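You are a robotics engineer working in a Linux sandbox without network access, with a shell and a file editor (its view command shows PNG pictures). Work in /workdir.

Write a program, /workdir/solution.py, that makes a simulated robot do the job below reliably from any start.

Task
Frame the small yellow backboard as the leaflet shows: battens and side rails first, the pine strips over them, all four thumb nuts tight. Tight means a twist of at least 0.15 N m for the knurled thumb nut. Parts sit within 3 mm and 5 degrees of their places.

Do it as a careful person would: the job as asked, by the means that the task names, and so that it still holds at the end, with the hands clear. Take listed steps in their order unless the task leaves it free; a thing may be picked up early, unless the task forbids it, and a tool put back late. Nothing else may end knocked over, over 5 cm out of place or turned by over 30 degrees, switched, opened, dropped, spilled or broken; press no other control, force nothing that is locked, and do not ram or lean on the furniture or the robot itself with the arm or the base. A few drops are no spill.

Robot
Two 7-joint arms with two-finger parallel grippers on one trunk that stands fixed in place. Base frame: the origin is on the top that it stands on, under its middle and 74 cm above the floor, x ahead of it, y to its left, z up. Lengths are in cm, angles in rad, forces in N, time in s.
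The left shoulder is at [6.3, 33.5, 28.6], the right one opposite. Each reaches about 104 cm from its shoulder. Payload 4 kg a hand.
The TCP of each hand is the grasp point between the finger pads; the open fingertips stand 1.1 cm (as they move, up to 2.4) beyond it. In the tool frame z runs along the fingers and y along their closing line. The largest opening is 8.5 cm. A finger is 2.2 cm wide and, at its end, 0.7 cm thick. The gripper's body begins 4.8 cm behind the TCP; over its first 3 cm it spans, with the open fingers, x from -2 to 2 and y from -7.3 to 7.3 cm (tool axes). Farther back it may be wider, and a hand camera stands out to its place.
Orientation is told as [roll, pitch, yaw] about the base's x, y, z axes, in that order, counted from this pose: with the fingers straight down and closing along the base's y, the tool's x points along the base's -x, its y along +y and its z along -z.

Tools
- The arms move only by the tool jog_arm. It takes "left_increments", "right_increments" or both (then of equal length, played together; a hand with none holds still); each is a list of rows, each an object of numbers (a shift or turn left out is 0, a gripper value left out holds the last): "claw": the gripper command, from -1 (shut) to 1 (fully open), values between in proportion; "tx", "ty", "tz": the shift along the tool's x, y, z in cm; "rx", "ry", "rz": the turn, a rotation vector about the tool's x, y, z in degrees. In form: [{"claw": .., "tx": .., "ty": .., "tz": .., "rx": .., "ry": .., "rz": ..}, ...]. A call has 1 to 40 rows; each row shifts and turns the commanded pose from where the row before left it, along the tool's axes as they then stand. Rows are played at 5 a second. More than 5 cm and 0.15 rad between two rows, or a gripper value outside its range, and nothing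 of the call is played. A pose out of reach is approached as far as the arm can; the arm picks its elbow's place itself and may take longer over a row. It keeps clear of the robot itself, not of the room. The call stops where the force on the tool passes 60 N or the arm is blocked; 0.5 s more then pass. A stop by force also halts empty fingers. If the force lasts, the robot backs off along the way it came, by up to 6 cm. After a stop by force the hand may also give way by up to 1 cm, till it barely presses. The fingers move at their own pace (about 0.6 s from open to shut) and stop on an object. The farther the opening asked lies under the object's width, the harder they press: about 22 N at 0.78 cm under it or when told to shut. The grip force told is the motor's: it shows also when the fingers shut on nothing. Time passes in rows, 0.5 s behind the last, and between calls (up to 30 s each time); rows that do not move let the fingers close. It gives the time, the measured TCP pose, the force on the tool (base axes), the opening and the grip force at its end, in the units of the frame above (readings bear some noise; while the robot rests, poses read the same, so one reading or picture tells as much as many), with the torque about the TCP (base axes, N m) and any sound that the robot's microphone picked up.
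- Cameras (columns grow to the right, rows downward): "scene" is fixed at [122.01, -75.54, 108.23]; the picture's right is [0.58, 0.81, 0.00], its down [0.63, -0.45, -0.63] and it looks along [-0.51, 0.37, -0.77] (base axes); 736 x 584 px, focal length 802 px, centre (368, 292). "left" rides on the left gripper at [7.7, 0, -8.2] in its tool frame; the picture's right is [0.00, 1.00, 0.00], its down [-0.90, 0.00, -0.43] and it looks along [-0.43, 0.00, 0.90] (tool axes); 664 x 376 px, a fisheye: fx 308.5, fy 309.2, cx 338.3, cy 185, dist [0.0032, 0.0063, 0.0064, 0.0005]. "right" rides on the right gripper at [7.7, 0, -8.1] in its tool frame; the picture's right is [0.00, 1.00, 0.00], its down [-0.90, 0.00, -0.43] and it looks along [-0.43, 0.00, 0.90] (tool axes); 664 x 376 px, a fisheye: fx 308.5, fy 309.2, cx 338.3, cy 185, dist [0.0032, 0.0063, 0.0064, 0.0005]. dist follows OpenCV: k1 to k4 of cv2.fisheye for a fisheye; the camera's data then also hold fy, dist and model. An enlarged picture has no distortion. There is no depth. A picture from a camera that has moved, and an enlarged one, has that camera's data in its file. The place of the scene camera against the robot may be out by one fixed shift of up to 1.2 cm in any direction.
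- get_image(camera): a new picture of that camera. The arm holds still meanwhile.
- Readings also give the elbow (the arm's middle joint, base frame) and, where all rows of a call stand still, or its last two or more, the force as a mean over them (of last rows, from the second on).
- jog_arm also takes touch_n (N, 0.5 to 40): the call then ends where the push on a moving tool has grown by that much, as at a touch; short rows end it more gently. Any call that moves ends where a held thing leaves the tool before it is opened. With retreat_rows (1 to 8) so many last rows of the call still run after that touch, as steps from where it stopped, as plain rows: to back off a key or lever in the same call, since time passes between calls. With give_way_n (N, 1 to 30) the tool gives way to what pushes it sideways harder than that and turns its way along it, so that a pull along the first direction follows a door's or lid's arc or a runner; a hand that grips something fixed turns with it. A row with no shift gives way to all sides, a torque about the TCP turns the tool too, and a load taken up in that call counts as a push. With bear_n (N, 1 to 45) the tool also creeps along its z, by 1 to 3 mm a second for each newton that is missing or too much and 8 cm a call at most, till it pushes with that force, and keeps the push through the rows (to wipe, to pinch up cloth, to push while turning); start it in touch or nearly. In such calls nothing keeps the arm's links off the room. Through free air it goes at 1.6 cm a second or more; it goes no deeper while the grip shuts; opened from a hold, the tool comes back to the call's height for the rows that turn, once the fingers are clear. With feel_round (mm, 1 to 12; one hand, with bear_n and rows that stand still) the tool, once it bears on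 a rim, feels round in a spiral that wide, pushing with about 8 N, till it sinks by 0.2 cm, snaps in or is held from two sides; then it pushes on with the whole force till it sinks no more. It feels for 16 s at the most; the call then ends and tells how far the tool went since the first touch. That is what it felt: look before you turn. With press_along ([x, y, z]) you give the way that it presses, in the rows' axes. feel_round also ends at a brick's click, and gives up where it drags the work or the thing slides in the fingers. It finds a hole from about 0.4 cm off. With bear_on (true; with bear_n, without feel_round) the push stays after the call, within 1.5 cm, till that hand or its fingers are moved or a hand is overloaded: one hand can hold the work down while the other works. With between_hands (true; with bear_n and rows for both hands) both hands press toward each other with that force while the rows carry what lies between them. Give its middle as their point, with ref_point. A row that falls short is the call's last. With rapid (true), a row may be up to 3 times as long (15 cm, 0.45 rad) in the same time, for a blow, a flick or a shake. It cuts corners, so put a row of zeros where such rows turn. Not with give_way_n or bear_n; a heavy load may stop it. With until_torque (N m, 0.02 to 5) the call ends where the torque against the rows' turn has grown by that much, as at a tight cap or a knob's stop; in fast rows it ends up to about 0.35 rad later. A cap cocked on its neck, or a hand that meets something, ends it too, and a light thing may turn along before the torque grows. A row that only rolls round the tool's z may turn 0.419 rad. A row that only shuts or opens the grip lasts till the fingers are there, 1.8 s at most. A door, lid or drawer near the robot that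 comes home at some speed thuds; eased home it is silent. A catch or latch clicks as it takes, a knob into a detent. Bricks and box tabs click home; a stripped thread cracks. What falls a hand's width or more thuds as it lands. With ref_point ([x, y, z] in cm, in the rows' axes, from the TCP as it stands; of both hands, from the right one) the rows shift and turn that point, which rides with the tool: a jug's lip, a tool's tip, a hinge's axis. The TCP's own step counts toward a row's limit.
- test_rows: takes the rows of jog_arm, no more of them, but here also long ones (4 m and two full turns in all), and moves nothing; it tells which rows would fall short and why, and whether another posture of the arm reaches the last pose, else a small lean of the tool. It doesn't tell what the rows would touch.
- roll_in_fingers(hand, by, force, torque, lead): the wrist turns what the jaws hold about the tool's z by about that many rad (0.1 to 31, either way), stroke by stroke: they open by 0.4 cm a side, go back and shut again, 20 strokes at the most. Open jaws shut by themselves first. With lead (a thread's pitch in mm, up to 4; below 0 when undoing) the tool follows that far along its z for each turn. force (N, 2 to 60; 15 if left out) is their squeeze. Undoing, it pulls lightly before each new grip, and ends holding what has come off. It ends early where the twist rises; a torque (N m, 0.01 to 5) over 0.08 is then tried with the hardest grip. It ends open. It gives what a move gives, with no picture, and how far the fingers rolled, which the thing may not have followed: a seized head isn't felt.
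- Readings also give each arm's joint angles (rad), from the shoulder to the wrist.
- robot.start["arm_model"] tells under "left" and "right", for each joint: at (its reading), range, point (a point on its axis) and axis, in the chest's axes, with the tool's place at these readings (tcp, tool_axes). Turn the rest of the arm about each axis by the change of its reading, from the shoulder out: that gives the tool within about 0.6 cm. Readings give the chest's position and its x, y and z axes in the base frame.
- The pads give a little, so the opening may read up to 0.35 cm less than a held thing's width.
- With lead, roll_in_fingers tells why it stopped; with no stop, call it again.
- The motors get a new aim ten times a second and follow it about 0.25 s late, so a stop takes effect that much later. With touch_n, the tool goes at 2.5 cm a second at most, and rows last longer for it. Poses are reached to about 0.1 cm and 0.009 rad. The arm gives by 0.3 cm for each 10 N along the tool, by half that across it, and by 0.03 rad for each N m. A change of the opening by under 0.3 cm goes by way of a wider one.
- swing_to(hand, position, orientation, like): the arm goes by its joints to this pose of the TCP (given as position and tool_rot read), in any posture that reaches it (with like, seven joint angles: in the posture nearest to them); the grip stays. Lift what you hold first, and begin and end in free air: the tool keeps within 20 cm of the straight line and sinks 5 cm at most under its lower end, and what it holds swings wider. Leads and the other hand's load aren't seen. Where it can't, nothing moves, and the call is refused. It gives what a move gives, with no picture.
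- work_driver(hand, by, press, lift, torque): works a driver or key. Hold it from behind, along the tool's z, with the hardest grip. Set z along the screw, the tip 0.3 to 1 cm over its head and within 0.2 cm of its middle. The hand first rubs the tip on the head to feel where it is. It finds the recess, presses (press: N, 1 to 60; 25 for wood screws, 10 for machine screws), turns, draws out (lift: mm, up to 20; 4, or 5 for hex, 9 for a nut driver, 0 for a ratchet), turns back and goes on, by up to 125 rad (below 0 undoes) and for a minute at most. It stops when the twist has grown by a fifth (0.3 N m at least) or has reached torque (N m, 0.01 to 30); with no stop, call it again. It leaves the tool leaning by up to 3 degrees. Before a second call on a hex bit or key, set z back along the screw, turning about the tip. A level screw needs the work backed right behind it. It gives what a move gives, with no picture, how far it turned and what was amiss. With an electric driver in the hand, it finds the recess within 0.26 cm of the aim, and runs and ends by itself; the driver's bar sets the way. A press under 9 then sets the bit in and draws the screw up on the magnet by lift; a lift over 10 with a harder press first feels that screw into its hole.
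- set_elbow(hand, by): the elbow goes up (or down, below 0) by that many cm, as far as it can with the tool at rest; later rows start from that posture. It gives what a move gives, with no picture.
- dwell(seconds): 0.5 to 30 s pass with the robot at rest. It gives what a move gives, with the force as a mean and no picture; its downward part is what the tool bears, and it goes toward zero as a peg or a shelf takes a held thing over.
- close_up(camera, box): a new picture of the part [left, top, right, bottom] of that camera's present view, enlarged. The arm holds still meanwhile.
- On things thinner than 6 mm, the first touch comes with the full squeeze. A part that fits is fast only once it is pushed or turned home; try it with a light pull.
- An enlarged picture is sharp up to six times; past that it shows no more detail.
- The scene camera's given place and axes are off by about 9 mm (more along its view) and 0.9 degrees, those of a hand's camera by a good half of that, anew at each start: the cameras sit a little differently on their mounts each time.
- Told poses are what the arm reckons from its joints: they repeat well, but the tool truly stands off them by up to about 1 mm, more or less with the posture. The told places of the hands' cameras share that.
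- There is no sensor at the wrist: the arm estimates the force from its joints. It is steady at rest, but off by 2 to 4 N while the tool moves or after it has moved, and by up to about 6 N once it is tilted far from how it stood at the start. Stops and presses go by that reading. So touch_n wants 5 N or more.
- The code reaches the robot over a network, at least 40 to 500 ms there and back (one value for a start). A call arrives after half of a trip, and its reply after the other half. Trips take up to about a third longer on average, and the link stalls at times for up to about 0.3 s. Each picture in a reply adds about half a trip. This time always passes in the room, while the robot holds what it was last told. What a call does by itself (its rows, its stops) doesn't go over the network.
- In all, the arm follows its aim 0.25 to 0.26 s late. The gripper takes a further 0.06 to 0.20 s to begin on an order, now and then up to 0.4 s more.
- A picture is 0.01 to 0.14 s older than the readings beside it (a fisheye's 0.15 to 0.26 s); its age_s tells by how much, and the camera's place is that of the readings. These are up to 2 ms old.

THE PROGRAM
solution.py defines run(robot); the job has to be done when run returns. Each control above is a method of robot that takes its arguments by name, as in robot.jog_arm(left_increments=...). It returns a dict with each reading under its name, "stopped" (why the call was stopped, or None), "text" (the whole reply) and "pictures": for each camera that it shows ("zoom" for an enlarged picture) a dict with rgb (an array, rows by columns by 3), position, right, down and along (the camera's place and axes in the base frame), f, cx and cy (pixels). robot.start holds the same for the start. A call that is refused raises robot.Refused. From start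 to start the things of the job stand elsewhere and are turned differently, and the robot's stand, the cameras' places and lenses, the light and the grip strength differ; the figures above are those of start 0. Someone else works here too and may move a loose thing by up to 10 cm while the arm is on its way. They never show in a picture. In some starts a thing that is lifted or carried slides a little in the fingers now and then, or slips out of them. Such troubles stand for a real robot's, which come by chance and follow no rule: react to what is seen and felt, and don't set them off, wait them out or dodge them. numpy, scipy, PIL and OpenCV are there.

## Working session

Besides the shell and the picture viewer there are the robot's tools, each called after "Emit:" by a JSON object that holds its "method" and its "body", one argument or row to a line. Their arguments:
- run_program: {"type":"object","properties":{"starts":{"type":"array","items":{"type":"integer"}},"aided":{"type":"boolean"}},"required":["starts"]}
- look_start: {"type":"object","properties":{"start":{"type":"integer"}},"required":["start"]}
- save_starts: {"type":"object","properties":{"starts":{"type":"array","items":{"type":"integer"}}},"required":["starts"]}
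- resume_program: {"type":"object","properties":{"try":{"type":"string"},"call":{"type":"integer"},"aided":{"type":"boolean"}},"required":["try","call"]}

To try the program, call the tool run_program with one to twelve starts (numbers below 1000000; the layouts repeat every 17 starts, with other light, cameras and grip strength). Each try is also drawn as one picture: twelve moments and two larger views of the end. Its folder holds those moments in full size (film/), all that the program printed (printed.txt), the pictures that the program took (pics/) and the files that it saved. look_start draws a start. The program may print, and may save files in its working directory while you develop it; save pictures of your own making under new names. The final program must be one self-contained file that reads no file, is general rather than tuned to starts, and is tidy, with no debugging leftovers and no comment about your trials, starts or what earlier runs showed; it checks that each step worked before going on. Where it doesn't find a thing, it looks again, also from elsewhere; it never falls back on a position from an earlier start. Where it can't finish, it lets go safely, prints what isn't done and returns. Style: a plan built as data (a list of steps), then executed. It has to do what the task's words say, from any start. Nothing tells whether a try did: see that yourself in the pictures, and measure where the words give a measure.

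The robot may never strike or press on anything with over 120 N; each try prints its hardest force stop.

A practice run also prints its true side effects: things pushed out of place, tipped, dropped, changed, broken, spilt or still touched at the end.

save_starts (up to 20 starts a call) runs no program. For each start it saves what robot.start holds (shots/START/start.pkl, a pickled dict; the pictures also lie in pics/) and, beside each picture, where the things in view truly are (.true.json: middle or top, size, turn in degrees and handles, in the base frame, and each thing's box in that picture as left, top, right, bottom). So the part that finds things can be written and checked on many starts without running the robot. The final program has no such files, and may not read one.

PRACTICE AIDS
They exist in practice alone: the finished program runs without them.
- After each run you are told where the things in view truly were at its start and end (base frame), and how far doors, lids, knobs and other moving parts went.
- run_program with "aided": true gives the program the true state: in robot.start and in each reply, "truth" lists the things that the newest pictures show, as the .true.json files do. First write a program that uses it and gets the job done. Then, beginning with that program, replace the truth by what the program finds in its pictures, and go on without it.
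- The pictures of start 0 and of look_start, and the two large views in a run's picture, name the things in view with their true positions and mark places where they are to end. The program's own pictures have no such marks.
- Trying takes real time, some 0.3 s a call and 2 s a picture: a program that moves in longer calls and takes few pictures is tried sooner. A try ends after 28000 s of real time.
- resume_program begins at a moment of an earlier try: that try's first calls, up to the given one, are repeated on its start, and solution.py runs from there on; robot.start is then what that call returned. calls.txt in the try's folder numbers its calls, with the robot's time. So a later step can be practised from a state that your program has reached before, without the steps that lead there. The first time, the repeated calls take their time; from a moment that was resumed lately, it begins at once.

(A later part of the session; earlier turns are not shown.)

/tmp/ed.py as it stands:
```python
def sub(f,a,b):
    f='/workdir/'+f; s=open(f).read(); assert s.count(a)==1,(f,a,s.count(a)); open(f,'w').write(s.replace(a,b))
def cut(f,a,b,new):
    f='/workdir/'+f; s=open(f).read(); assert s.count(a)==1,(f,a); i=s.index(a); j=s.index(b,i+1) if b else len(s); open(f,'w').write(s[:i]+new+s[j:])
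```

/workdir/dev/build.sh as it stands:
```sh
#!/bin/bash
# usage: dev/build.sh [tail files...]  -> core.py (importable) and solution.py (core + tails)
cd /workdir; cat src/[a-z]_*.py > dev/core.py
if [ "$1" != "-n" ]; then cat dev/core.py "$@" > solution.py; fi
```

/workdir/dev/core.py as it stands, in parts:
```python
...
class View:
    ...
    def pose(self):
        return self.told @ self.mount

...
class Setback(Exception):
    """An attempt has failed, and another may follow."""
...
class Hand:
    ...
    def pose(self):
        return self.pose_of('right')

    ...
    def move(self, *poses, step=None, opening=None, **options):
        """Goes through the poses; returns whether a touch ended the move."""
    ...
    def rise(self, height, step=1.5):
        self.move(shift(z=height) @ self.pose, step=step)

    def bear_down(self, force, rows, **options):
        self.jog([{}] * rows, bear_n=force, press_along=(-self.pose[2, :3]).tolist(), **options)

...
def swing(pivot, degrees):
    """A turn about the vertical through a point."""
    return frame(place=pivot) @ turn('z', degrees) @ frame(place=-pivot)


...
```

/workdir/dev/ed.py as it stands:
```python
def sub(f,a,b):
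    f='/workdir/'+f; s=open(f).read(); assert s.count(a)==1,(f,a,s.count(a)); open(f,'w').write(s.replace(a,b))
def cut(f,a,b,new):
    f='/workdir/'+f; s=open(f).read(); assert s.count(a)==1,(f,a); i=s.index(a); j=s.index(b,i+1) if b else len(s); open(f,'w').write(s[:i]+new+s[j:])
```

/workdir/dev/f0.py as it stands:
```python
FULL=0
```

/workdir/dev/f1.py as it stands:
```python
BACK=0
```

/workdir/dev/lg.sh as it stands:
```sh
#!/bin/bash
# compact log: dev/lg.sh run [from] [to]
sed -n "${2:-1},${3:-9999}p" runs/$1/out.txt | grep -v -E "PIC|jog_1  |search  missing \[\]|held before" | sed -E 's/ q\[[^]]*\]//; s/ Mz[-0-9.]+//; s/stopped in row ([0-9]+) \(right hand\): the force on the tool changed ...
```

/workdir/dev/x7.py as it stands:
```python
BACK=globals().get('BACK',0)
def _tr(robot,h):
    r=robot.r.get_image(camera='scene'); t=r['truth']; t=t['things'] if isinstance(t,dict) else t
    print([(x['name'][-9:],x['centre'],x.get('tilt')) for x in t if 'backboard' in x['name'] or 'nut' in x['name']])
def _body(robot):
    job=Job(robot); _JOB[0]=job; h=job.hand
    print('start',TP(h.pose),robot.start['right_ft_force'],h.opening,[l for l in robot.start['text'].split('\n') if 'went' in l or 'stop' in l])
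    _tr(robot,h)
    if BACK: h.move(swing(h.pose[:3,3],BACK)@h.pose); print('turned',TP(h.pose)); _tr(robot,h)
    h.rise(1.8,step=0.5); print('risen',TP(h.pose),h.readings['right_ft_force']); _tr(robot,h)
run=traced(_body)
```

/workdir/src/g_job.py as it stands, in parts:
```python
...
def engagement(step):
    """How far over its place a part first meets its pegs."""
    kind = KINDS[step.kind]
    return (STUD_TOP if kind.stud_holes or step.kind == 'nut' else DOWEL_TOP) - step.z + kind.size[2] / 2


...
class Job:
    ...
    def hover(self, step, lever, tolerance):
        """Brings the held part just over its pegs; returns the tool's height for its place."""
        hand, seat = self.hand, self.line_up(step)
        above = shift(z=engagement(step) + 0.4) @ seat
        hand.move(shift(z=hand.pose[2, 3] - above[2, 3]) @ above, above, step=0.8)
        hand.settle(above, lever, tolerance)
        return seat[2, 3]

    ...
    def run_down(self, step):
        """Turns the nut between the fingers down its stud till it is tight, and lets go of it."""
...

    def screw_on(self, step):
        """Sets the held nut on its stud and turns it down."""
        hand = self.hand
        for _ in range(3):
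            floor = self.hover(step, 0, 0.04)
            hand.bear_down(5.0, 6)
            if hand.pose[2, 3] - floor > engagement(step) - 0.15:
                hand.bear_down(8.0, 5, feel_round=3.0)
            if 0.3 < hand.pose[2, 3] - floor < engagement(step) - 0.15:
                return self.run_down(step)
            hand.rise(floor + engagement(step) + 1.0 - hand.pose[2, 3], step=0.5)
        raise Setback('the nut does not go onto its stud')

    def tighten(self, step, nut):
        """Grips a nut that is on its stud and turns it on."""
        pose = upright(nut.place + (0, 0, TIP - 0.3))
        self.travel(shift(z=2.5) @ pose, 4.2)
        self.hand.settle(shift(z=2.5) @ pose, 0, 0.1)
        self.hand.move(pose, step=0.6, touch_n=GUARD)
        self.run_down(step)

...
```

Emit:
{"method": "resume_program", "body": {
  "try": "028_start1022",
  "call": 343,
  "aided": true
}}

```text
start 1022: the program ran to its end; ended at 868 s after 3 calls; force stops 0; side effects: frame nut1 is still touched; picture: runs/029_start1022/film.png
truly, at the start (base frame, cm): small yellow backboard middle [52.0, -12.5, 3.4], turned 0.0 degrees; yellow frame batten middle [33.0, -17.0, 1.8], turned 90.0 degrees; yellow frame batten middle [71.0, -17.0, 1.8], turned 90.0 degrees; brown side rail middle [27.5, -17.0, 1.8], turned 90.0 degrees; brown side rail middle [76.2, -18.5, 1.8], turned 95.0 degrees; short pine cover strip middle [22.0, -17.0, 1.5], turned 90.0 degrees; short pine cover strip middle [82.0, -17.0, 1.5], turned 90.0 degrees; long pine cover strip middle [10.4, -15.2, 1.2], turned -89.0 degrees; long pine cover strip middle [92.4, -14.3, 1.4], turned -74.0 degrees; knurled thumb nut middle [39.1, -35.7, 0.6], turned 124.0 degrees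; knurled thumb nut middle [32.4, -35.2, 0.6], turned -121.0 degrees; knurled thumb nut middle [67.3, -35.7, 0.6], turned 120.0 degrees; knurled thumb nut middle [61.3, -30.5, 1.5], turned 83.0 degrees; picture frame leaflet middle [58.5, 14.6, 13.3], turned 5.0 degrees; frame work board middle [52.0, -17.0, 0.5], turned 0.0 degrees
truly, at the end (base frame, cm): small yellow backboard middle [51.9, -12.6, 4.1], turned 0.0 degrees; yellow frame batten middle [51.9, -21.4, 3.5], turned 0.0 degrees; yellow frame batten middle [52.0, -3.8, 3.4], turned 180.0 degrees; brown side rail middle [39.1, -12.5, 4.0], turned -90.0 degrees; brown side rail middle [64.7, -12.7, 2.8], turned 90.0 degrees; short pine cover strip middle [39.1, -12.5, 5.5], turned 89.0 degrees; short pine cover strip middle [64.8, -12.7, 4.3], turned 89.0 degrees; long pine cover strip middle [52.0, -3.8, 4.9], turned 179.0 degrees; long pine cover strip middle [51.9, -21.4, 5.0], turned 0.0 degrees; knurled thumb nut middle [39.3, -3.7, 6.7], turned -16.0 degrees; knurled thumb nut middle [39.2, -21.3, 7.4], turned -71.0 degrees; knurled thumb nut middle [67.3, -35.7, 0.6], turned 120.0 degrees; knurled thumb nut middle [64.8, -3.9, 5.4], turned 79.0 degrees; frame work board middle [52.0, -17.0, 0.5], turned 0.0 degrees; picture frame leaflet middle [58.5, 14.6, 13.3], turned 5.0 degrees
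start [39.24,-21.15,7.64] yaw177.3 l-1.4 r-1.4 d37 [-0.5, 4.4, 4.6] 2.3 ['the right tool went since the first touch: [-0.03, 0.3, -0.4]']
[('backboard', [52.2, -12.4, 3.4], 0), ('thumb nut', [39.4, -3.5, 5.4], 0), ('thumb nut', [39.3, -21.1, 6.0], 0), ('thumb nut', [67.3, -35.7, 0.6], 0), ('thumb nut', [65.0, -3.6, 5.4], 0)]
risen [39.18,-21.36,9.04] yaw176.4 l-1.6 r-1.1 d38 [0.2, 1.8, -6.7]
[('backboard', [51.9, -12.6, 4.1], 3), ('thumb nut', [39.3, -3.7, 6.7], 3), ('thumb nut', [39.2, -21.3, 7.4], 3), ('thumb nut', [67.3, -35.7, 0.6], 0), ('thumb nut', [64.8, -3.9, 5.4], 3)]
```

```bash
cd /workdir && echo "BACK=60" > dev/f1.py; dev/build.sh dev/trace.py dev/f1.py dev/x7.py
```

```text
(no output)
```

Emit:
{"method": "resume_program", "body": {
  "try": "028_start1022",
  "call": 343,
  "aided": true
}}

```text
start 1022: the program ran to its end; ended at 871 s after 5 calls; force stops 0; side effects: frame nut1 is still touched; picture: runs/030_start1022/film.png
truly, at the start (base frame, cm): small yellow backboard middle [52.0, -12.5, 3.4], turned 0.0 degrees; yellow frame batten middle [33.0, -17.0, 1.8], turned 90.0 degrees; yellow frame batten middle [71.0, -17.0, 1.8], turned 90.0 degrees; brown side rail middle [27.5, -17.0, 1.8], turned 90.0 degrees; brown side rail middle [76.2, -18.5, 1.8], turned 95.0 degrees; short pine cover strip middle [22.0, -17.0, 1.5], turned 90.0 degrees; short pine cover strip middle [82.0, -17.0, 1.5], turned 90.0 degrees; long pine cover strip middle [10.4, -15.2, 1.2], turned -89.0 degrees; long pine cover strip middle [92.4, -14.3, 1.4], turned -74.0 degrees; knurled thumb nut middle [39.1, -35.7, 0.6], turned 124.0 degrees; knurled thumb nut middle [32.4, -35.2, 0.6], turned -121.0 degrees; knurled thumb nut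 middle [67.3, -35.7, 0.6], turned 120.0 degrees; knurled thumb nut middle [61.3, -30.5, 1.5], turned 83.0 degrees; picture frame leaflet middle [58.5, 14.6, 13.3], turned 5.0 degrees; frame work board middle [52.0, -17.0, 0.5], turned 0.0 degrees
truly, at the end (base frame, cm): small yellow backboard middle [52.1, -12.4, 3.4], turned 0.0 degrees; yellow frame batten middle [52.1, -21.2, 2.7], turned 0.0 degrees; yellow frame batten middle [52.2, -3.6, 2.7], turned 180.0 degrees; brown side rail middle [39.3, -12.3, 2.7], turned -91.0 degrees; brown side rail middle [64.9, -12.5, 2.7], turned 90.0 degrees; short pine cover strip middle [39.3, -12.3, 4.2], turned 89.0 degrees; short pine cover strip middle [64.9, -12.5, 4.2], turned 89.0 degrees; long pine cover strip middle [52.2, -3.6, 4.2], turned 179.0 degrees; long pine cover strip middle [52.1, -21.2, 4.2], turned 0.0 degrees; knurled thumb nut middle [39.3, -3.5, 5.4], turned -16.0 degrees; knurled thumb nut middle [39.2, -21.3, 7.5], turned -11.0 degrees; knurled thumb nut middle [67.3, -35.7, 0.6], turned 120.0 degrees; knurled thumb nut middle [64.9, -3.7, 5.4], turned 79.0 degrees; frame work board middle [52.0, -17.0, 0.5], turned 0.0 degrees; picture frame leaflet middle [58.5, 14.6, 13.3], turned 5.0 degrees
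start [39.24,-21.15,7.64] yaw177.3 l-1.4 r-1.4 d37 [-0.5, 4.4, 4.6] 2.3 ['the right tool went since the first touch: [-0.03, 0.3, -0.4]']
[('backboard', [52.2, -12.4, 3.4], 0), ('thumb nut', [39.4, -3.5, 5.4], 0), ('thumb nut', [39.3, -21.1, 6.0], 0), ('thumb nut', [67.3, -35.7, 0.6], 0), ('thumb nut', [65.0, -3.6, 5.4], 0)]
turned [39.27,-21.18,7.64] yaw236.2 l-0.8 r-1.2 d37
[('backboard', [52.1, -12.4, 3.4], 0), ('thumb nut', [39.4, -3.5, 5.4], 0), ('thumb nut', [39.3, -21.1, 6.0], 0), ('thumb nut', [67.3, -35.7, 0.6], 0), ('thumb nut', [65.0, -3.6, 5.4], 0)]
risen [39.23,-21.32,9.21] yaw236.1 l-1.1 r-1.3 d38 [-0.1, 1.7, 0.5]
[('backboard', [52.1, -12.4, 3.4], 0), ('thumb nut', [39.3, -3.5, 5.4], 0), ('thumb nut', [39.2, -21.3, 7.5], 0), ('thumb nut', [67.3, -35.7, 0.6], 0), ('thumb nut', [64.9, -3.7, 5.4], 0)]
```

```bash
cd /workdir/dev && cat > e.py <<'E'
from ed import *
cut('src/g_job.py','    def screw_on(self, step):','    def tighten(self, step, nut):','''    def screw_on(self, step):
        """Sets the held nut on its stud and turns it down.

        A nut that seems not to be on is turned back before it is lifted, lest it take the frame along.
        """
        hand, rim = self.hand, engagement(step) - 0.15
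        for _ in range(3):
            floor = self.hover(step, 0, 0.04)
            hand.bear_down(6.0, 14)
            if hand.pose[2, 3] - floor > rim:
                hand.bear_down(8.0, 5, feel_round=3.0)
            if 0.15 < hand.pose[2, 3] - floor < rim:
                return self.run_down(step)
            hand.move(swing((hand.pose @ self.held)[:3, 3], 60) @ hand.pose)
            hand.rise(floor + engagement(step) + 1.0 - hand.pose[2, 3], step=0.5)
        raise Setback('the nut does not go onto its stud')

''')
E
python3 e.py; cd ..; grep -n -A22 "def screw_on" src/g_job.py; dev/build.sh dev/trace.py dev/f0.py dev/x3.py
```

```text
641:    def screw_on(self, step):
642-        """Sets the held nut on its stud and turns it down.
643-
644-        A nut that seems not to be on is turned back before it is lifted, lest it take the frame along.
645-        """
646-        hand, rim = self.hand, engagement(step) - 0.15
647-        for _ in range(3):
648-            floor = self.hover(step, 0, 0.04)
649-            hand.bear_down(6.0, 14)
650-            if hand.pose[2, 3] - floor > rim:
651-                hand.bear_down(8.0, 5, feel_round=3.0)
652-            if 0.15 < hand.pose[2, 3] - floor < rim:
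653-                return self.run_down(step)
654-            hand.move(swing((hand.pose @ self.held)[:3, 3], 60) @ hand.pose)
655-            hand.rise(floor + engagement(step) + 1.0 - hand.pose[2, 3], step=0.5)
656-        raise Setback('the nut does not go onto its stud')
657-
658-    def tighten(self, step, nut):
659-        """Grips a nut that is on its stud and turns it on."""
660-        pose = upright(nut.place + (0, 0, TIP - 0.3))
661-        self.travel(shift(z=2.5) @ pose, 4.2)
662-        self.hand.settle(shift(z=2.5) @ pose, 0, 0.1)
663-        self.hand.move(pose, step=0.6, touch_n=GUARD)
```

Emit:
{"method": "run_program", "body": {
  "starts": [1022,278,330,331,332,333,334,335,336,337],
  "aided": true
}}

```text
start 1022: the program ran to its end; ended at 605 s after 376 calls; force stops 0; side effects: none; picture: runs/031_start1022/film.png
truly, at the start (base frame, cm): small yellow backboard middle [52.0, -12.5, 3.4], turned 0.0 degrees; yellow frame batten middle [33.0, -17.0, 1.8], turned 90.0 degrees; yellow frame batten middle [71.0, -17.0, 1.8], turned 90.0 degrees; brown side rail middle [27.5, -17.0, 1.8], turned 90.0 degrees; brown side rail middle [76.2, -18.5, 1.8], turned 95.0 degrees; short pine cover strip middle [22.0, -17.0, 1.5], turned 90.0 degrees; short pine cover strip middle [82.0, -17.0, 1.5], turned 90.0 degrees; long pine cover strip middle [10.4, -15.2, 1.2], turned -89.0 degrees; long pine cover strip middle [92.4, -14.3, 1.4], turned -74.0 degrees; knurled thumb nut middle [39.1, -35.7, 0.6], turned 124.0 degrees; knurled thumb nut middle [32.4, -35.2, 0.6], turned -121.0 degrees; knurled thumb nut middle [67.3, -35.7, 0.6], turned 120.0 degrees; knurled thumb nut middle [61.3, -30.5, 1.5], turned 83.0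 degrees; picture frame leaflet middle [58.5, 14.6, 13.3], turned 5.0 degrees; frame work board middle [52.0, -17.0, 0.5], turned 0.0 degrees
truly, at the end (base frame, cm): small yellow backboard middle [52.1, -12.6, 3.4], turned 0.0 degrees; yellow frame batten middle [52.1, -21.4, 2.7], turned 0.0 degrees; yellow frame batten middle [52.2, -3.8, 2.7], turned -180.0 degrees; brown side rail middle [39.4, -12.6, 2.7], turned -90.0 degrees; brown side rail middle [65.0, -12.6, 2.7], turned 90.0 degrees; short pine cover strip middle [39.3, -12.6, 4.2], turned 90.0 degrees; short pine cover strip middle [64.9, -12.6, 4.2], turned 90.0 degrees; long pine cover strip middle [52.2, -3.8, 4.2], turned 180.0 degrees; long pine cover strip middle [52.1, -21.4, 4.2], turned 0.0 degrees; knurled thumb nut middle [39.3, -3.8, 5.9], turned 37.0 degrees; knurled thumb nut middle [39.3, -21.4, 5.9], turned 141.0 degrees; knurled thumb nut middle [64.9, -21.4, 5.9], turned 6.0 degrees; knurled thumb nut middle [64.9, -3.8, 6.0], turned -56.0 degrees; frame work board middle [52.0, -17.0, 0.5], turned 0.0 degrees
done 12

start 278: the program ran to its end; ended at 662 s after 375 calls; force stops 0; side effects: none; picture: runs/031_start278/film.png
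truly, at the start (base frame, cm): small yellow backboard middle [52.0, -12.5, 3.4], turned 0.0 degrees; yellow frame batten middle [33.0, -17.0, 1.8], turned 90.0 degrees; yellow frame batten middle [71.0, -17.0, 1.8], turned 90.0 degrees; brown side rail middle [27.5, -17.0, 1.8], turned 90.0 degrees; brown side rail middle [76.6, -24.6, 1.8], turned -98.0 degrees; short pine cover strip middle [22.8, -20.1, 1.5], turned 96.0 degrees; short pine cover strip middle [82.0, -17.0, 1.5], turned 90.0 degrees; long pine cover strip middle [14.0, -9.1, 1.5], turned -102.0 degrees; long pine cover strip middle [98.5, -14.4, 0.6], turned 100.0 degrees; knurled thumb nut middle [43.6, -30.8, 1.5], turned 104.0 degrees; knurled thumb nut middle [36.7, -35.7, 0.6], turned 128.0 degrees; knurled thumb nut middle [69.1, -36.0, 0.6], turned 5.0 degrees; knurled thumb nut middle [54.8, -32.1, 1.5], turned 161.0 degrees; picture frame leaflet middle [58.9, 14.4, 13.3], turned -6.0 degrees; frame work board middle [52.0, -17.0, 0.5], turned 0.0 degrees
truly, at the end (base frame, cm): small yellow backboard middle [52.0, -12.4, 3.4], turned 0.0 degrees; yellow frame batten middle [52.0, -21.2, 2.7], turned 0.0 degrees; yellow frame batten middle [52.2, -3.6, 2.7], turned 180.0 degrees; brown side rail middle [39.2, -12.4, 2.7], turned -90.0 degrees; brown side rail middle [64.9, -12.6, 2.7], turned -90.0 degrees; short pine cover strip middle [39.2, -12.3, 4.2], turned 90.0 degrees; short pine cover strip middle [64.9, -12.5, 4.2], turned 89.0 degrees; long pine cover strip middle [52.1, -3.6, 4.2], turned 180.0 degrees; long pine cover strip middle [52.0, -21.2, 4.2], turned -1.0 degrees; knurled thumb nut middle [39.3, -3.5, 5.9], turned -41.0 degrees; knurled thumb nut middle [39.2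, -21.1, 6.0], turned 30.0 degrees; knurled thumb nut middle [64.8, -21.3, 5.9], turned -152.0 degrees; knurled thumb nut middle [64.9, -3.7, 5.9], turned 10.0 degrees; frame work board middle [52.0, -17.0, 0.5], turned 0.0 degrees
done 12

start 330: the program ran to its end; ended at 626 s after 389 calls; force stops 0; side effects: none; picture: runs/031_start330/film.png
truly, at the start (base frame, cm): small yellow backboard middle [52.0, -12.5, 3.4], turned 0.0 degrees; yellow frame batten middle [33.0, -17.0, 1.8], turned 90.0 degrees; yellow frame batten middle [71.0, -17.0, 1.8], turned 90.0 degrees; brown side rail middle [27.5, -17.0, 1.8], turned 90.0 degrees; brown side rail middle [76.5, -17.0, 1.8], turned 90.0 degrees; short pine cover strip middle [22.0, -17.0, 1.5], turned 90.0 degrees; short pine cover strip middle [83.3, -22.7, 1.5], turned 89.0 degrees; long pine cover strip middle [8.8, -13.1, 0.6], turned 85.0 degrees; long pine cover strip middle [92.5, -13.8, 1.4], turned 76.0 degrees; knurled thumb nut middle [46.6, -33.7, 1.1], turned -173.0 degrees; knurled thumb nut middle [41.8, -34.2, 1.2], turned -175.0 degrees; knurled thumb nut middle [67.6, -35.5, 0.6], turned -90.0 degrees; knurled thumb nut middle [62.5, -32.0, 1.5], turned -55.0 degrees; picture frame leaflet middle [57.4, 15.7, 13.3], turned -11.0 degrees; frame work board middle [52.0, -17.0, 0.5], turned 0.0 degrees
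truly, at the end (base frame, cm): small yellow backboard middle [52.2, -12.4, 3.4], turned 0.0 degrees; yellow frame batten middle [52.1, -21.2, 2.7], turned 0.0 degrees; yellow frame batten middle [52.2, -3.6, 2.7], turned 180.0 degrees; brown side rail middle [39.4, -12.3, 2.7], turned -90.0 degrees; brown side rail middle [65.0, -12.4, 2.7], turned 90.0 degrees; short pine cover strip middle [39.3, -12.4, 4.2], turned 90.0 degrees; short pine cover strip middle [65.0, -12.5, 4.2], turned 90.0 degrees; long pine cover strip middle [52.2, -3.6, 4.2], turned 0.0 degrees; long pine cover strip middle [52.1, -21.2, 4.2], turned 0.0 degrees; knurled thumb nut middle [39.3, -21.2, 5.9], turned -53.0 degrees; knurled thumb nut middle [64.9, -21.3, 5.9], turned 168.0 degrees; knurled thumb nut middle [65.0, -3.7, 5.9], turned 170.0 degrees; knurled thumb nut middle [39.4, -3.6, 5.9], turned -174.0 degrees; frame work board middle [52.0, -17.0, 0.5], turned 0.0 degrees
done 12

start 331: the program ran to its end; ended at 646 s after 351 calls; force stops 0; side effects: none; picture: runs/031_start331/film.png
truly, at the start (base frame, cm): small yellow backboard middle [52.0, -12.5, 3.4], turned 0.0 degrees; yellow frame batten middle [33.0, -17.0, 1.8], turned 90.0 degrees; yellow frame batten middle [71.0, -17.0, 1.8], turned 90.0 degrees; brown side rail middle [27.5, -17.0, 1.8], turned 90.0 degrees; brown side rail middle [76.5, -17.0, 1.8], turned 90.0 degrees; short pine cover strip middle [23.0, -22.4, 1.5], turned -85.0 degrees; short pine cover strip middle [82.0, -17.0, 1.5], turned 90.0 degrees; long pine cover strip middle [15.2, -11.7, 1.5], turned 102.0 degrees; long pine cover strip middle [97.8, -22.2, 1.1], turned 125.0 degrees; knurled thumb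 nut middle [45.3, -26.0, 1.5], turned 34.0 degrees; knurled thumb nut middle [50.6, -30.3, 1.5], turned 37.0 degrees; knurled thumb nut middle [56.5, -29.6, 1.5], turned 109.0 degrees; knurled thumb nut middle [77.9, -32.4, 1.5], turned 6.0 degrees; picture frame leaflet middle [51.3, 16.6, 13.3], turned 6.0 degrees; frame work board middle [52.0, -17.0, 0.5], turned 0.0 degrees
truly, at the end (base frame, cm): small yellow backboard middle [52.1, -12.6, 3.4], turned 0.0 degrees; yellow frame batten middle [52.1, -21.4, 2.7], turned 0.0 degrees; yellow frame batten middle [52.0, -3.8, 2.7], turned 180.0 degrees; brown side rail middle [39.3, -12.5, 2.7], turned -90.0 degrees; brown side rail middle [64.9, -12.6, 2.7], turned 90.0 degrees; short pine cover strip middle [39.2, -12.5, 4.2], turned -90.0 degrees; short pine cover strip middle [64.9, -12.5, 4.2], turned 90.0 degrees; long pine cover strip middle [52.1, -3.7, 4.2], turned 180.0 degrees; long pine cover strip middle [52.1, -21.3, 4.2], turned 180.0 degrees; knurled thumb nut middle [39.3, -3.7, 5.9], turned -37.0 degrees; knurled thumb nut middle [39.2, -21.3, 6.0], turned -103.0 degrees; knurled thumb nut middle [64.9, -3.8, 5.9], turned -54.0 degrees; knurled thumb nut middle [64.8, -21.4, 5.9], turned -159.0 degrees; frame work board middle [52.0, -17.0, 0.5], turned 0.0 degrees; picture frame leaflet middle [51.3, 16.6, 13.3], turned 6.0 degrees
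done 12

start 332: the program ran to its end; ended at 868 s after 471 calls; force stops 0; side effects: none; picture: runs/031_start332/film.png
truly, at the start (base frame, cm): small yellow backboard middle [52.0, -12.5, 3.4], turned 0.0 degrees; yellow frame batten middle [33.0, -17.0, 1.8], turned 90.0 degrees; yellow frame batten middle [71.0, -17.0, 1.8], turned 90.0 degrees; brown side rail middle [27.5, -17.0, 1.8], turned 90.0 degrees; brown side rail middle [76.8, -23.1, 1.8], turned -100.0 degrees; short pine cover strip middle [22.0, -17.0, 1.5], turned 90.0 degrees; short pine cover strip middle [82.0, -17.0, 1.5], turned 90.0 degrees; long pine cover strip middle [11.3, -14.9, 1.3], turned -100.0 degrees; long pine cover strip middle [93.0, -25.2, 1.4], turned 51.0 degrees; knurled thumb nut middle [46.7, -34.2, 1.2], turned -176.0 degrees; knurled thumb nut middle [27.7, -29.0, 1.5], turned -117.0 degrees; knurled thumb nut middle [70.9, -36.2, 0.6], turned 175.0 degrees; knurled thumb nut middle [62.9, -33.7, 1.1], turned 101.0 degrees; picture frame leaflet middle [44.9, 13.1, 13.3], turned 1.0 degrees; frame work board middle [52.0, -17.0, 0.5], turned 0.0 degrees
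truly, at the end (base frame, cm): small yellow backboard middle [52.0, -12.9, 3.4], turned -1.0 degrees; yellow frame batten middle [51.7, -21.7, 2.7], turned -1.0 degrees; yellow frame batten middle [52.2, -4.1, 2.7], turned 179.0 degrees; brown side rail middle [39.2, -12.6, 2.7], turned -91.0 degrees; brown side rail middle [64.8, -13.2, 2.7], turned -91.0 degrees; short pine cover strip middle [39.1, -12.7, 4.2], turned 88.0 degrees; short pine cover strip middle [64.8, -13.2, 4.2], turned 89.0 degrees; long pine cover strip middle [52.2, -4.2, 4.2], turned 179.0 degrees; long pine cover strip middle [51.8, -21.7, 4.2], turned -2.0 degrees; knurled thumb nut middle [64.5, -22.1, 5.9], turned 95.0 degrees; knurled thumb nut middle [38.9, -21.4, 5.9], turned 75.0 degrees; knurled thumb nut middle [39.4, -3.8, 5.9], turned 50.0 degrees; knurled thumb nut middle [65.0, -4.5, 5.9], turned -160.0 degrees; frame work board middle [52.0, -17.0, 0.5], turned 0.0 degrees; picture frame leaflet middle [44.9, 13.1, 13.3], turned 1.0 degrees
fit batten: the fingers met something on the way to the batten
done 12

start 333: the program ran to its end; ended at 654 s after 382 calls; force stops 0; side effects: none; picture: runs/031_start333/film.png
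truly, at the start (base frame, cm): small yellow backboard middle [52.0, -12.5, 3.4], turned 0.0 degrees; yellow frame batten middle [33.0, -17.0, 1.8], turned 90.0 degrees; yellow frame batten middle [71.0, -17.0, 1.8], turned 90.0 degrees; brown side rail middle [27.5, -17.0, 1.8], turned 90.0 degrees; brown side rail middle [76.5, -17.0, 1.8], turned 90.0 degrees; short pine cover strip middle [21.4, -10.0, 1.5], turned 97.0 degrees; short pine cover strip middle [82.0, -17.0, 1.5], turned 90.0 degrees; long pine cover strip middle [16.5, -17.0, 1.5], turned 90.0 degrees; long pine cover strip middle [91.5, -11.7, 1.5], turned 68.0 degrees; knurled thumb nut middle [37.7, -27.4, 1.5], turned 120.0 degrees; knurled thumb nut middle [50.4, -32.5, 1.5], turned 131.0 degrees; knurled thumb nut middle [65.2, -31.2, 1.5], turned -27.0 degrees; knurled thumb nut middle [58.8, -35.9, 0.6], turned 157.0 degrees; picture frame leaflet middle [52.1, 13.8, 13.3], turned -5.0 degrees; frame work board middle [52.0, -17.0, 0.5], turned 0.0 degrees
truly, at the end (base frame, cm): small yellow backboard middle [52.4, -12.3, 3.4], turned -1.0 degrees; yellow frame batten middle [52.3, -21.2, 2.7], turned -1.0 degrees; yellow frame batten middle [52.5, -3.5, 2.7], turned 179.0 degrees; brown side rail middle [39.6, -12.3, 2.7], turned -91.0 degrees; brown side rail middle [65.2, -12.5, 2.7], turned 89.0 degrees; short pine cover strip middle [39.6, -12.2, 4.2], turned 89.0 degrees; short pine cover strip middle [65.2, -12.5, 4.2], turned 89.0 degrees; long pine cover strip middle [52.5, -3.5, 4.2], turned -1.0 degrees; long pine cover strip middle [52.4, -21.2, 4.2], turned -1.0 degrees; knurled thumb nut middle [39.7, -3.4, 5.9], turned -58.0 degrees; knurled thumb nut middle [39.5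, -21.0, 5.9], turned -17.0 degrees; knurled thumb nut middle [65.3, -3.7, 5.9], turned 171.0 degrees; knurled thumb nut middle [65.1, -21.2, 5.9], turned 22.0 degrees; frame work board middle [52.0, -17.0, 0.5], turned 0.0 degrees; picture frame leaflet middle [52.1, 13.8, 13.3], turned -5.0 degrees
done 12

start 334: the program ran to its end; ended at 913 s after 545 calls; force stops 0; side effects: none; picture: runs/031_start334/film.png
truly, at the start (base frame, cm): small yellow backboard middle [52.1, -14.8, 3.4], turned -179.0 degrees; yellow frame batten middle [33.0, -17.0, 1.8], turned 90.0 degrees; yellow frame batten middle [71.0, -17.0, 1.8], turned 90.0 degrees; brown side rail middle [27.5, -17.0, 1.8], turned 90.0 degrees; brown side rail middle [76.5, -17.0, 1.8], turned 90.0 degrees; short pine cover strip middle [22.0, -17.0, 1.5], turned 90.0 degrees; short pine cover strip middle [85.6, -21.6, 1.5], turned 93.0 degrees; long pine cover strip middle [16.5, -17.0, 1.5], turned 90.0 degrees; long pine cover strip middle [90.5, -16.1, 1.5], turned -88.0 degrees; knurled thumb nut middle [11.3, -18.0, 1.1], turned 180.0 degrees; knurled thumb nut middle [46.9, -35.8, 0.6], turned 70.0 degrees; knurled thumb nut middle [56.6, -36.2, 0.6], turned 90.0 degrees; knurled thumb nut middle [63.7, -31.4, 1.5], turned -3.0 degrees; picture frame leaflet middle [50.5, 16.3, 13.3], turned -2.0 degrees; frame work board middle [52.0, -17.0, 0.5], turned 0.0 degrees
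truly, at the end (base frame, cm): small yellow backboard middle [52.4, -14.9, 3.4], turned -179.0 degrees; yellow frame batten middle [52.5, -23.7, 2.7], turned 1.0 degrees; yellow frame batten middle [52.3, -6.1, 2.7], turned -179.0 degrees; brown side rail middle [39.6, -15.0, 2.7], turned -89.0 degrees; brown side rail middle [65.2, -14.7, 2.7], turned 91.0 degrees; short pine cover strip middle [39.5, -15.1, 4.2], turned 91.0 degrees; short pine cover strip middle [65.2, -14.7, 4.2], turned 91.0 degrees; long pine cover strip middle [52.3, -6.1, 4.2], turned 0.0 degrees; long pine cover strip middle [52.5, -23.7, 4.2], turned 0.0 degrees; knurled thumb nut middle [65.3, -23.5, 6.0], turned 110.0 degrees; knurled thumb nut middle [39.5, -6.2, 5.9], turned -38.0 degrees; knurled thumb nut middle [39.7, -23.8, 5.9], turned -17.0 degrees; knurled thumb nut middle [65.1, -5.9, 5.9], turned -143.0 degrees; frame work board middle [52.0, -17.0, 0.5], turned 0.0 degrees; picture frame leaflet middle [50.5, 16.3, 13.3], turned -2.0 degrees
fit short strip: the part slipped out of the fingers
fit long strip: the part slipped out of the fingers
fit nut: the part slipped out of the fingers
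done 12

start 335: the program ran to its end; ended at 592 s after 384 calls; force stops 0; side effects: none; picture: runs/031_start335/film.png
truly, at the start (base frame, cm): small yellow backboard middle [55.7, -14.1, 3.4], turned -92.0 degrees; yellow frame batten middle [33.0, -17.0, 1.8], turned 90.0 degrees; yellow frame batten middle [71.0, -17.0, 1.8], turned 90.0 degrees; brown side rail middle [27.5, -17.0, 1.8], turned 90.0 degrees; brown side rail middle [76.5, -17.0, 1.8], turned 90.0 degrees; short pine cover strip middle [21.6, -7.0, 1.5], turned 93.0 degrees; short pine cover strip middle [82.0, -17.0, 1.5], turned 90.0 degrees; long pine cover strip middle [16.5, -17.0, 1.5], turned 90.0 degrees; long pine cover strip middle [90.4, -18.7, 1.5], turned 76.0 degrees; knurled thumb nut middle [12.1, -18.0, 1.5], turned 92.0 degrees; knurled thumb nut middle [39.8, -35.6, 0.6], turned 179.0 degrees; knurled thumb nut middle [66.2, -34.4, 0.6], turned 166.0 degrees; knurled thumb nut middle [61.9, -31.2, 1.5], turned -179.0 degrees; picture frame leaflet middle [54.5, 16.7, 13.3], turned 14.0 degrees; frame work board middle [52.0, -17.0, 0.5], turned 0.0 degrees
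truly, at the end (base frame, cm): small yellow backboard middle [55.9, -14.1, 3.4], turned -92.0 degrees; yellow frame batten middle [47.1, -13.8, 2.7], turned 88.0 degrees; yellow frame batten middle [64.7, -14.4, 2.7], turned 88.0 degrees; brown side rail middle [56.4, -1.3, 2.7], turned -2.0 degrees; brown side rail middle [55.5, -26.8, 2.7], turned 178.0 degrees; short pine cover strip middle [55.5, -26.9, 4.2], turned -2.0 degrees; short pine cover strip middle [56.4, -1.3, 4.2], turned 178.0 degrees; long pine cover strip middle [47.1, -13.8, 4.2], turned -92.0 degrees; long pine cover strip middle [64.7, -14.4, 4.2], turned -92.0 degrees; knurled thumb nut middle [65.2, -1.6, 6.0], turned -96.0 degrees; knurled thumb nut middle [46.6, -26.6, 5.9], turned 107.0 degrees; knurled thumb nut middle [64.2, -27.2, 5.9], turned 61.0 degrees; knurled thumb nut middle [47.6, -1.0, 5.9], turned 116.0 degrees; frame work board middle [52.0, -17.0, 0.5], turned 0.0 degrees
done 12

start 336: the program ran to its end; ended at 1028 s after 626 calls; force stops 0; side effects: none; picture: runs/031_start336/film.png
truly, at the start (base frame, cm): small yellow backboard middle [52.0, -12.5, 3.4], turned 0.0 degrees; yellow frame batten middle [33.0, -17.0, 1.8], turned 90.0 degrees; yellow frame batten middle [70.4, -35.2, 0.9], turned 178.0 degrees; brown side rail middle [27.5, -17.0, 1.8], turned 90.0 degrees; brown side rail middle [74.8, -10.1, 1.8], turned 93.0 degrees; short pine cover strip middle [22.0, -17.0, 1.5], turned 90.0 degrees; short pine cover strip middle [81.4, -8.9, 1.5], turned -102.0 degrees; long pine cover strip middle [7.6, -17.7, 1.3], turned 175.0 degrees; long pine cover strip middle [87.5, -17.0, 1.5], turned 90.0 degrees; knurled thumb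 nut middle [22.2, -29.8, 1.5], turned -110.0 degrees; knurled thumb nut middle [44.5, -32.1, 1.5], turned -5.0 degrees; knurled thumb nut middle [68.5, -29.5, 1.5], turned -87.0 degrees; knurled thumb nut middle [73.6, -21.0, 1.5], turned 74.0 degrees; picture frame leaflet middle [42.2, 14.3, 13.3], turned -3.0 degrees; frame work board middle [52.0, -17.0, 0.5], turned 0.0 degrees
truly, at the end (base frame, cm): small yellow backboard middle [52.0, -12.5, 3.4], turned 0.0 degrees; yellow frame batten middle [52.0, -3.7, 2.7], turned 180.0 degrees; yellow frame batten middle [52.0, -21.4, 2.7], turned 180.0 degrees; brown side rail middle [39.2, -12.5, 2.7], turned -91.0 degrees; brown side rail middle [64.8, -12.6, 2.7], turned 90.0 degrees; short pine cover strip middle [39.2, -12.5, 4.2], turned 90.0 degrees; short pine cover strip middle [64.8, -12.6, 4.2], turned -90.0 degrees; long pine cover strip middle [1.9, -11.2, 1.1], turned 170.0 degrees; long pine cover strip middle [87.5, -17.0, 1.5], turned 90.0 degrees; knurled thumb nut middle [22.2, -29.8, 1.5], turned -110.0 degrees; knurled thumb nut middle [44.5, -32.1, 1.5], turned -5.0 degrees; knurled thumb nut middle [68.5, -29.5, 1.5], turned -87.0 degrees; knurled thumb nut middle [73.6, -21.0, 1.5], turned 74.0 degrees; frame work board middle [52.0, -17.0, 0.5], turned 0.0 degrees; picture frame leaflet middle [42.2, 14.3, 13.3], turned -3.0 degrees
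fit long strip: the fingers missed the long strip
fit long strip: there is no clear way for the hand
fit long strip: there is no clear way for the hand
fit long strip: there is no clear way for the hand
fit long strip: there is no clear way for the hand
fit long strip: there is no clear way for the hand
fit long strip: there is no clear way for the hand
fit long strip: there is no clear way for the hand
fit long strip: there is no clear way for the hand
fit long strip: there is no clear way for the hand
done 6

start 337: the program ran to its end; ended at 906 s after 483 calls; force stops 0; side effects: none; picture: runs/031_start337/film.png
truly, at the start (base frame, cm): small yellow backboard middle [53.5, -13.1, 3.4], turned 0.0 degrees; yellow frame batten middle [34.5, -17.5, 1.8], turned 90.0 degrees; yellow frame batten middle [72.5, -17.7, 1.8], turned 90.0 degrees; brown side rail middle [29.0, -17.5, 1.8], turned 90.0 degrees; brown side rail middle [78.0, -17.7, 1.8], turned 90.0 degrees; short pine cover strip middle [23.5, -17.5, 1.5], turned 90.0 degrees; short pine cover strip middle [83.1, -23.6, 1.5], turned -88.0 degrees; long pine cover strip middle [18.0, -17.5, 1.5], turned 90.0 degrees; long pine cover strip middle [89.0, -17.7, 1.5], turned 90.0 degrees; knurled thumb nut middle [24.0, -31.1, 1.5], turned 167.0 degrees; knurled thumb nut middle [52.2, -31.5, 1.5], turned 23.0 degrees; knurled thumb nut middle [63.6, -34.5, 0.8], turned -64.0 degrees; knurled thumb nut middle [67.0, -28.8, 1.5], turned 109.0 degrees; picture frame leaflet middle [60.9, 14.6, 13.3], turned -7.0 degrees; frame work board middle [53.5, -17.6, 0.5], turned 0.0 degrees
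truly, at the end (base frame, cm): small yellow backboard middle [53.6, -13.1, 3.4], turned 0.0 degrees; yellow frame batten middle [53.6, -22.0, 2.7], turned 0.0 degrees; yellow frame batten middle [53.7, -4.3, 2.7], turned 180.0 degrees; brown side rail middle [40.8, -13.1, 2.7], turned -90.0 degrees; brown side rail middle [66.4, -13.2, 2.7], turned 90.0 degrees; short pine cover strip middle [40.7, -13.1, 4.2], turned 90.0 degrees; short pine cover strip middle [66.4, -13.2, 4.2], turned -90.0 degrees; long pine cover strip middle [53.7, -4.4, 4.2], turned 0.0 degrees; long pine cover strip middle [53.6, -21.9, 4.2], turned -1.0 degrees; knurled thumb nut middle [40.7, -21.9, 5.9], turned -15.0 degrees; knurled thumb nut middle [40.8, -4.3, 5.9], turned -113.0 degrees; knurled thumb nut middle [66.3, -22.0, 5.9], turned -157.0 degrees; knurled thumb nut middle [66.4, -4.4, 5.9], turned -53.0 degrees; frame work board middle [53.5, -17.6, 0.5], turned 0.0 degrees
fit nut: the part slipped out of the fingers
fit nut: the part slipped out of the fingers
done 12
```

```bash
cd /workdir; for r in runs/031_*; do awk -v r=$r '/=== STEP/{nut=($0~/nut/)} /line_up/{lu=$2} nut&&/bear_n/{print r, lu, $0}' $r/out.txt | sed -E 's/ q\[[^]]*\]//; s/ yaw[^F]*F/ F/; s/\/[0-9]+ / /; s/runs.//' | cut -c1-330; done > /tmp/nb2.txt; python3 - <<'E'
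import re,numpy as np
o=[]
for l in open('/tmp/nb2.txt'):
    v=re.findall(r'\[([-\d.,]+)\]',l)
    o.append((round(float(v[1].split(',')[2])-float(v[0].split(',')[2]),2),'F' if 'feel' in l else ''))
print(sorted(o))
E
n=$(grep -n "STEP 6 fit long strip attempt 0" runs/031_start336/out.txt | cut -d: -f1); W=220 dev/lg.sh 031_start336 $n $((n+130)) | head -110
```

```text
[(0.46, ''), (0.5, ''), (0.5, ''), (0.5, ''), (0.51, ''), (0.51, ''), (0.52, ''), (0.54, ''), (0.54, ''), (0.55, ''), (0.55, ''), (0.55, ''), (0.56, ''), (0.56, ''), (0.56, ''), (0.56, ''), (0.57, ''), (0.57, ''), (0.57, ''), (0.57, ''), (0.59, ''), (0.59, ''), (0.6, ''), (0.6, ''), (0.6, ''), (0.62, ''), (0.62, ''), (0.62, ''), (0.63, ''), (0.64, ''), (0.65, ''), (0.66, ''), (0.67, ''), (0.68, ''), (0.69, ''), (0.72, '')]
=== STEP 6 fit long strip attempt 0 after call 186
 way clear
 grasp long strip[7.5,-17.69,1.26] h174.9 T3 s0.75 -> c4.1 [8.34,-17.72,3.51] yaw354.1 l36.8 r-1.3 d25 o4.2 skew0 x-0.7
#188 jog_36  [14.91,-18.11,14.41] yaw354.0 l36.8 r-1.1 d32 F[-2.,2.,-1.] o8.53 t295 
 recheck long strip[7.59,-17.66,1.35] h175.0 T4 s0.81
 grasp long strip[7.59,-17.66,1.35] h175.0 T4 s0.81 -> c4.0 [8.47,-17.72,3.44] yaw354.6 l46.3 r-0.5 d28 o4.2 skew0 x-0.9
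#192 jog_4  [8.4,-17.76,6.46] yaw354.9 l46.8 r-0.6 d28 F[-1.,0.,-2.] o4.20 t297 
#193 jog_8 {'touch_n': 9.0} [8.55,-17.72,3.43] yaw354.6 l46.1 r-0.3 d28 F[-2.,0.,-1.] o4.20 t299 
#194 jog_2  [8.56,-17.72,3.44] yaw354.6 l46.0 r-0.3 d28 F[-2.,0.,-2.] o0.00 t301 
 !! pick the fingers missed the long strip
 !! carry_out the fingers missed the long strip
=== STEP 6 fit long strip attempt 1 after call 194
#195 jog_2  [8.56,-17.72,3.44] yaw354.6 l46.0 r-0.3 d28 F[-1.,0.,-2.] o3.40 t302 
#196 jog_6  [8.54,-17.68,8.46] yaw354.6 l46.0 r-0.2 d28 F[-1.,1.,-2.] o3.40 t304 
#197 jog_36  [52.02,-25.81,30.02] yaw90.2 l0.2 r-0.3 d57 F[-2.,1.,0.] o8.53 t312 
#198 swin {'position': [52, -26, 30], 'orientation': [0, 0, 1.5707963267948966], 'like': [0.15, 0.45, 0, 1.4, 0, 1.3, -1.7]} [52.03,-26.05,30.01] yaw89.9 l-0.1 r0.1 d57 F[-1.,0.,-1.] o8.53 t314 
#199 jog_4  [51.91,-13.82,26.55] yaw89.9 l0.3 r-0.2 d58 F[0.,-1.,0.] o8.53 t316 
 overlook backboard[51.96,-12.56,1.83] h-0.2 T0 s0.77
 SIGHT none
#202 jog_7  [52.77,-13.57,26.62] yaw129.9 l-0.0 r0.0 d58 F[-2.,2.,0.] o8.53 t319 
 overlook backboard[51.98,-12.57,1.84] h-0.2 T0 s0.78
 SIGHT none
#205 jog_15  [52.88,-11.58,26.6] yaw230.5 l0.1 r-0.2 d59 F[-1.,0.,-2.] o8.53 t324 
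 overlook backboard[51.98,-12.52,1.83] h-0.2 T0 s0.78
 SIGHT none
#208 set_ {'by': 15} [52.83,-11.52,26.63] yaw230.4 l0.1 r-0.2 d59 F[-1.,0.,-1.] o8.53 t327 
#209 jog_21  [55.11,-22.53,27.82] yaw77.8 l-0.0 r0.0 d59 F[-1.,1.,-2.] o8.53 t331 
#212 jog_14  [33.77,-20.21,34.1] yaw168.1 l-9.1 r-0.2 d50 F[0.,1.,-1.] o8.53 t336 
#215 jog_14  [27.34,-17.2,29.94] yaw258.0 l-0.0 r-11.1 d44 F[-2.,0.,0.] o8.53 t340 
#218 jog_8  [51.92,-16.46,25.83] yaw258.1 l-0.1 r0.0 d56 F[-1.,0.,0.] o8.53 t343 
#221 jog_14  [53.46,-21.78,31.65] yaw168.1 l10.2 r-0.2 d55 F[0.,1.,0.] o8.53 t348 
#224 set_ {'by': 15} [53.48,-21.8,31.65] yaw168.2 l10.2 r-0.1 d55 F[-1.,1.,0.] o8.53 t350 
#225 jog_9  [82.42,-21.,30.42] yaw177.6 l21.9 r-0.0 d73 F[-1.,0.,-1.] o8.53 t353 
#228 jog_10  [78.16,-29.24,27.34] yaw118.0 l25.0 r-0.2 d73 F[0.,1.,-2.] o8.53 t356 
 search long strip[87.45,-16.96,1.45] h89.9 T0 s0.86; long strip[1.66,-11.52,1.03] h171.2 T2 s0.80; nut[68.44,-29.46,1.46] h7.9 T0 s0.86; nut[73.55,-20.97,1.44] h0.0 T0 s0.86; nut[44.47,-32.09,1.48] h-1.8 T0 s0.83; nut[2
SURVEY mount[-0.308,0.012,-0.756,0.,0.007,-0.016] backboard[51.95,-12.55,1.8] h-0.2 T0 s0.76 work board[51.9,-16.97,0.86] h0.1 T0 s0.60
  long strip[87.45,-16.96,1.45] h89.9 T0 s0.86
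  long strip[1.66,-11.52,1.03] h171.2 T2 s0.80
  nut[68.44,-29.46,1.46] h7.9 T0 s0.86
  nut[73.55,-20.97,1.44] h0.0 T0 s0.86
  nut[44.47,-32.09,1.48] h-1.8 T0 s0.83
  nut[22.19,-29.81,1.46] h-6.3 T0 s0.85
 way clear
 grasp long strip[1.66,-11.52,1.03] h171.2 T2 s0.80 -> c4.4 [2.59,-11.71,3.1] yaw352.4 l47.9 r1.6 d26 o4.2 skew0 x-0.9
#232 jog_32  [10.61,-13.14,12.48] yaw352.4 l47.8 r1.5 d32 F[-1.,2.,-1.] o8.53 t376 
 recheck long strip[1.78,-11.46,1.1] h171.1 T3 s0.96
 grasp long strip[1.78,-11.46,1.1] h171.1 T3 s0.96 -> c4.0 [2.7,-11.65,3.18] yaw352.6 l47.6 r2.0 d26 o4.2 skew0 x-0.9
#236 jog_4  [2.68,-11.82,6.23] yaw352.6 l47.8 r1.7 d26 F[-1.,0.,-1.] o4.20 t378 
#237 jog_8 {'touch_n': 9.0} [2.74,-11.58,3.18] yaw352.7 l47.7 r2.5 d26 F[-1.,2.,-2.] o4.20 t380 
#238 jog_2  [2.75,-11.58,3.18] yaw352.7 l47.7 r2.5 d26 F[-2.,2.,-1.] o2.39 t382 
#239 jog_8  [2.78,-11.59,4.61] yaw352.7 l47.6 r2.6 d26 F[0.,0.,-3.] o2.39 t384 
#240 jog_6  [2.76,-11.62,7.48] yaw352.7 l47.7 r2.5 d26 F[-2.,1.,-1.] o2.39 t386 
 held [-0.95,0.,2.19] rot[0.4,-49.4,0.] s0.92 handy=False
 way clear
 !! set_down there is no clear way for the hand
 !! carry_out there is no clear way for the hand
=== STEP 6 fit long strip attempt 2 after call 243
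 !! set_down there is no clear way for the hand
#245 jog_11 {'touch_n': 6.0} [2.81,-11.59,3.24] yaw352.5 l47.4 r2.2 d26 F[-1.,1.,0.] o2.39 t390 
#246 jog_2  [2.81,-11.59,3.23] yaw352.5 l47.4 r2.2 d26 F[-1.,1.,0.] o3.89 t391 
#247 jog_8  [5.03,-12.01,7.22] yaw352.5 l47.3 r2.2 d27 F[-2.,2.,0.] o3.89 t393 
#248 jog_36  [52.05,-25.95,29.78] yaw90.1 l-0.0 r0.4 d57 F[-1.,1.,-1.] o8.53 t401 
#249 swin {'position': [52, -26, 30], 'orientation': [0, 0, 1.5707963267948966], 'like': [0.15, 0.45, 0, 1.4, 0, 1.3, -1.7]} [51.98,-25.93,29.97] yaw90.2 l0.2 r-0.2 d57 F[0.,0.,-2.] o8.53 t402 
#250 jog_4  [51.95,-13.91,26.66] yaw90.1 l-0.0 r0.2 d58 F[-2.,2.,0.] o8.53 t405 
 overlook backboard[51.96,-12.56,1.83] h-0.2 T0 s0.77
 SIGHT none
#253 jog_7  [52.73,-13.44,26.67] yaw129.9 l-0.0 r-0.1 d58 F[-2.,0.,0.] o8.53 t409 
 overlook backboard[51.97,-12.56,1.86] h-0.2 T0 s0.78
 SIGHT none
#256 jog_15  [52.78,-11.58,26.63] yaw230.0 l0.2 r0.0 d59 F[-2.,1.,-1.] o8.53 t413 
 overlook backboard[51.98,-12.52,1.82] h-0.2 T0 s0.78
 SIGHT none
#259 set_ {'by': 15} [52.75,-11.53,26.66] yaw229.9 l0.2 r-0.0 d59 F[-2.,1.,-1.] o8.53 t416 
#260 jog_18  [53.45,-18.51,27.77] yaw102.2 l-0.0 r-0.1 d58 F[-1.,0.,0.] o8.53 t420 
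#263 jog_14  [35.33,-19.77,34.13] yaw191.7 l-9.3 r0.1 d52 F[0.,2.,-1.] o8.53 t425 
#266 jog_14  [32.05,-13.88,29.98] yaw282.1 l-0.0 r-11.0 d49 F[-1.,0.,-1.] o8.53 t429 
#269 jog_8  [56.59,-12.53,25.71] yaw282.2 l-0.0 r-0.1 d61 F[-2.,0.,-1.] o8.53 t432 
#272 jog_14  [54.98,-20.22,31.71] yaw191.9 l10.0 r0.1 d56 F[-1.,2.,-1.] o8.53 t437 
#275 jog_9  [82.15,-18.91,30.42] yaw201.7 l21.8 r-0.2 d73 F[-1.,0.,0.] o8.53 t440 
#278 jog_10  [80.19,-25.87,27.25] yaw142.4 l24.9 r0.0 d71 F[-1.,1.,0.] o8.53 t444 
 search long strip[87.46,-16.98,1.45] h90.0 T0 s0.88; long strip[1.74,-11.44,1.05] h171.0 T3 s0.78; nut[68.47,-29.47,1.45] h14.8 T0 s0.88; nut[73.57,-20.98,1.46] h0.5 T0 s0.86; nut[44.47,-32.08,1.44] h-0.5 T0 s0.85; nut[
SURVEY mount[-0.308,0.012,-0.756,0.,0.007,-0.016] backboard[51.97,-12.55,1.81] h-0.2 T0 s0.76 work board[51.88,-16.97,0.84] h0.1 T0 s0.61
```

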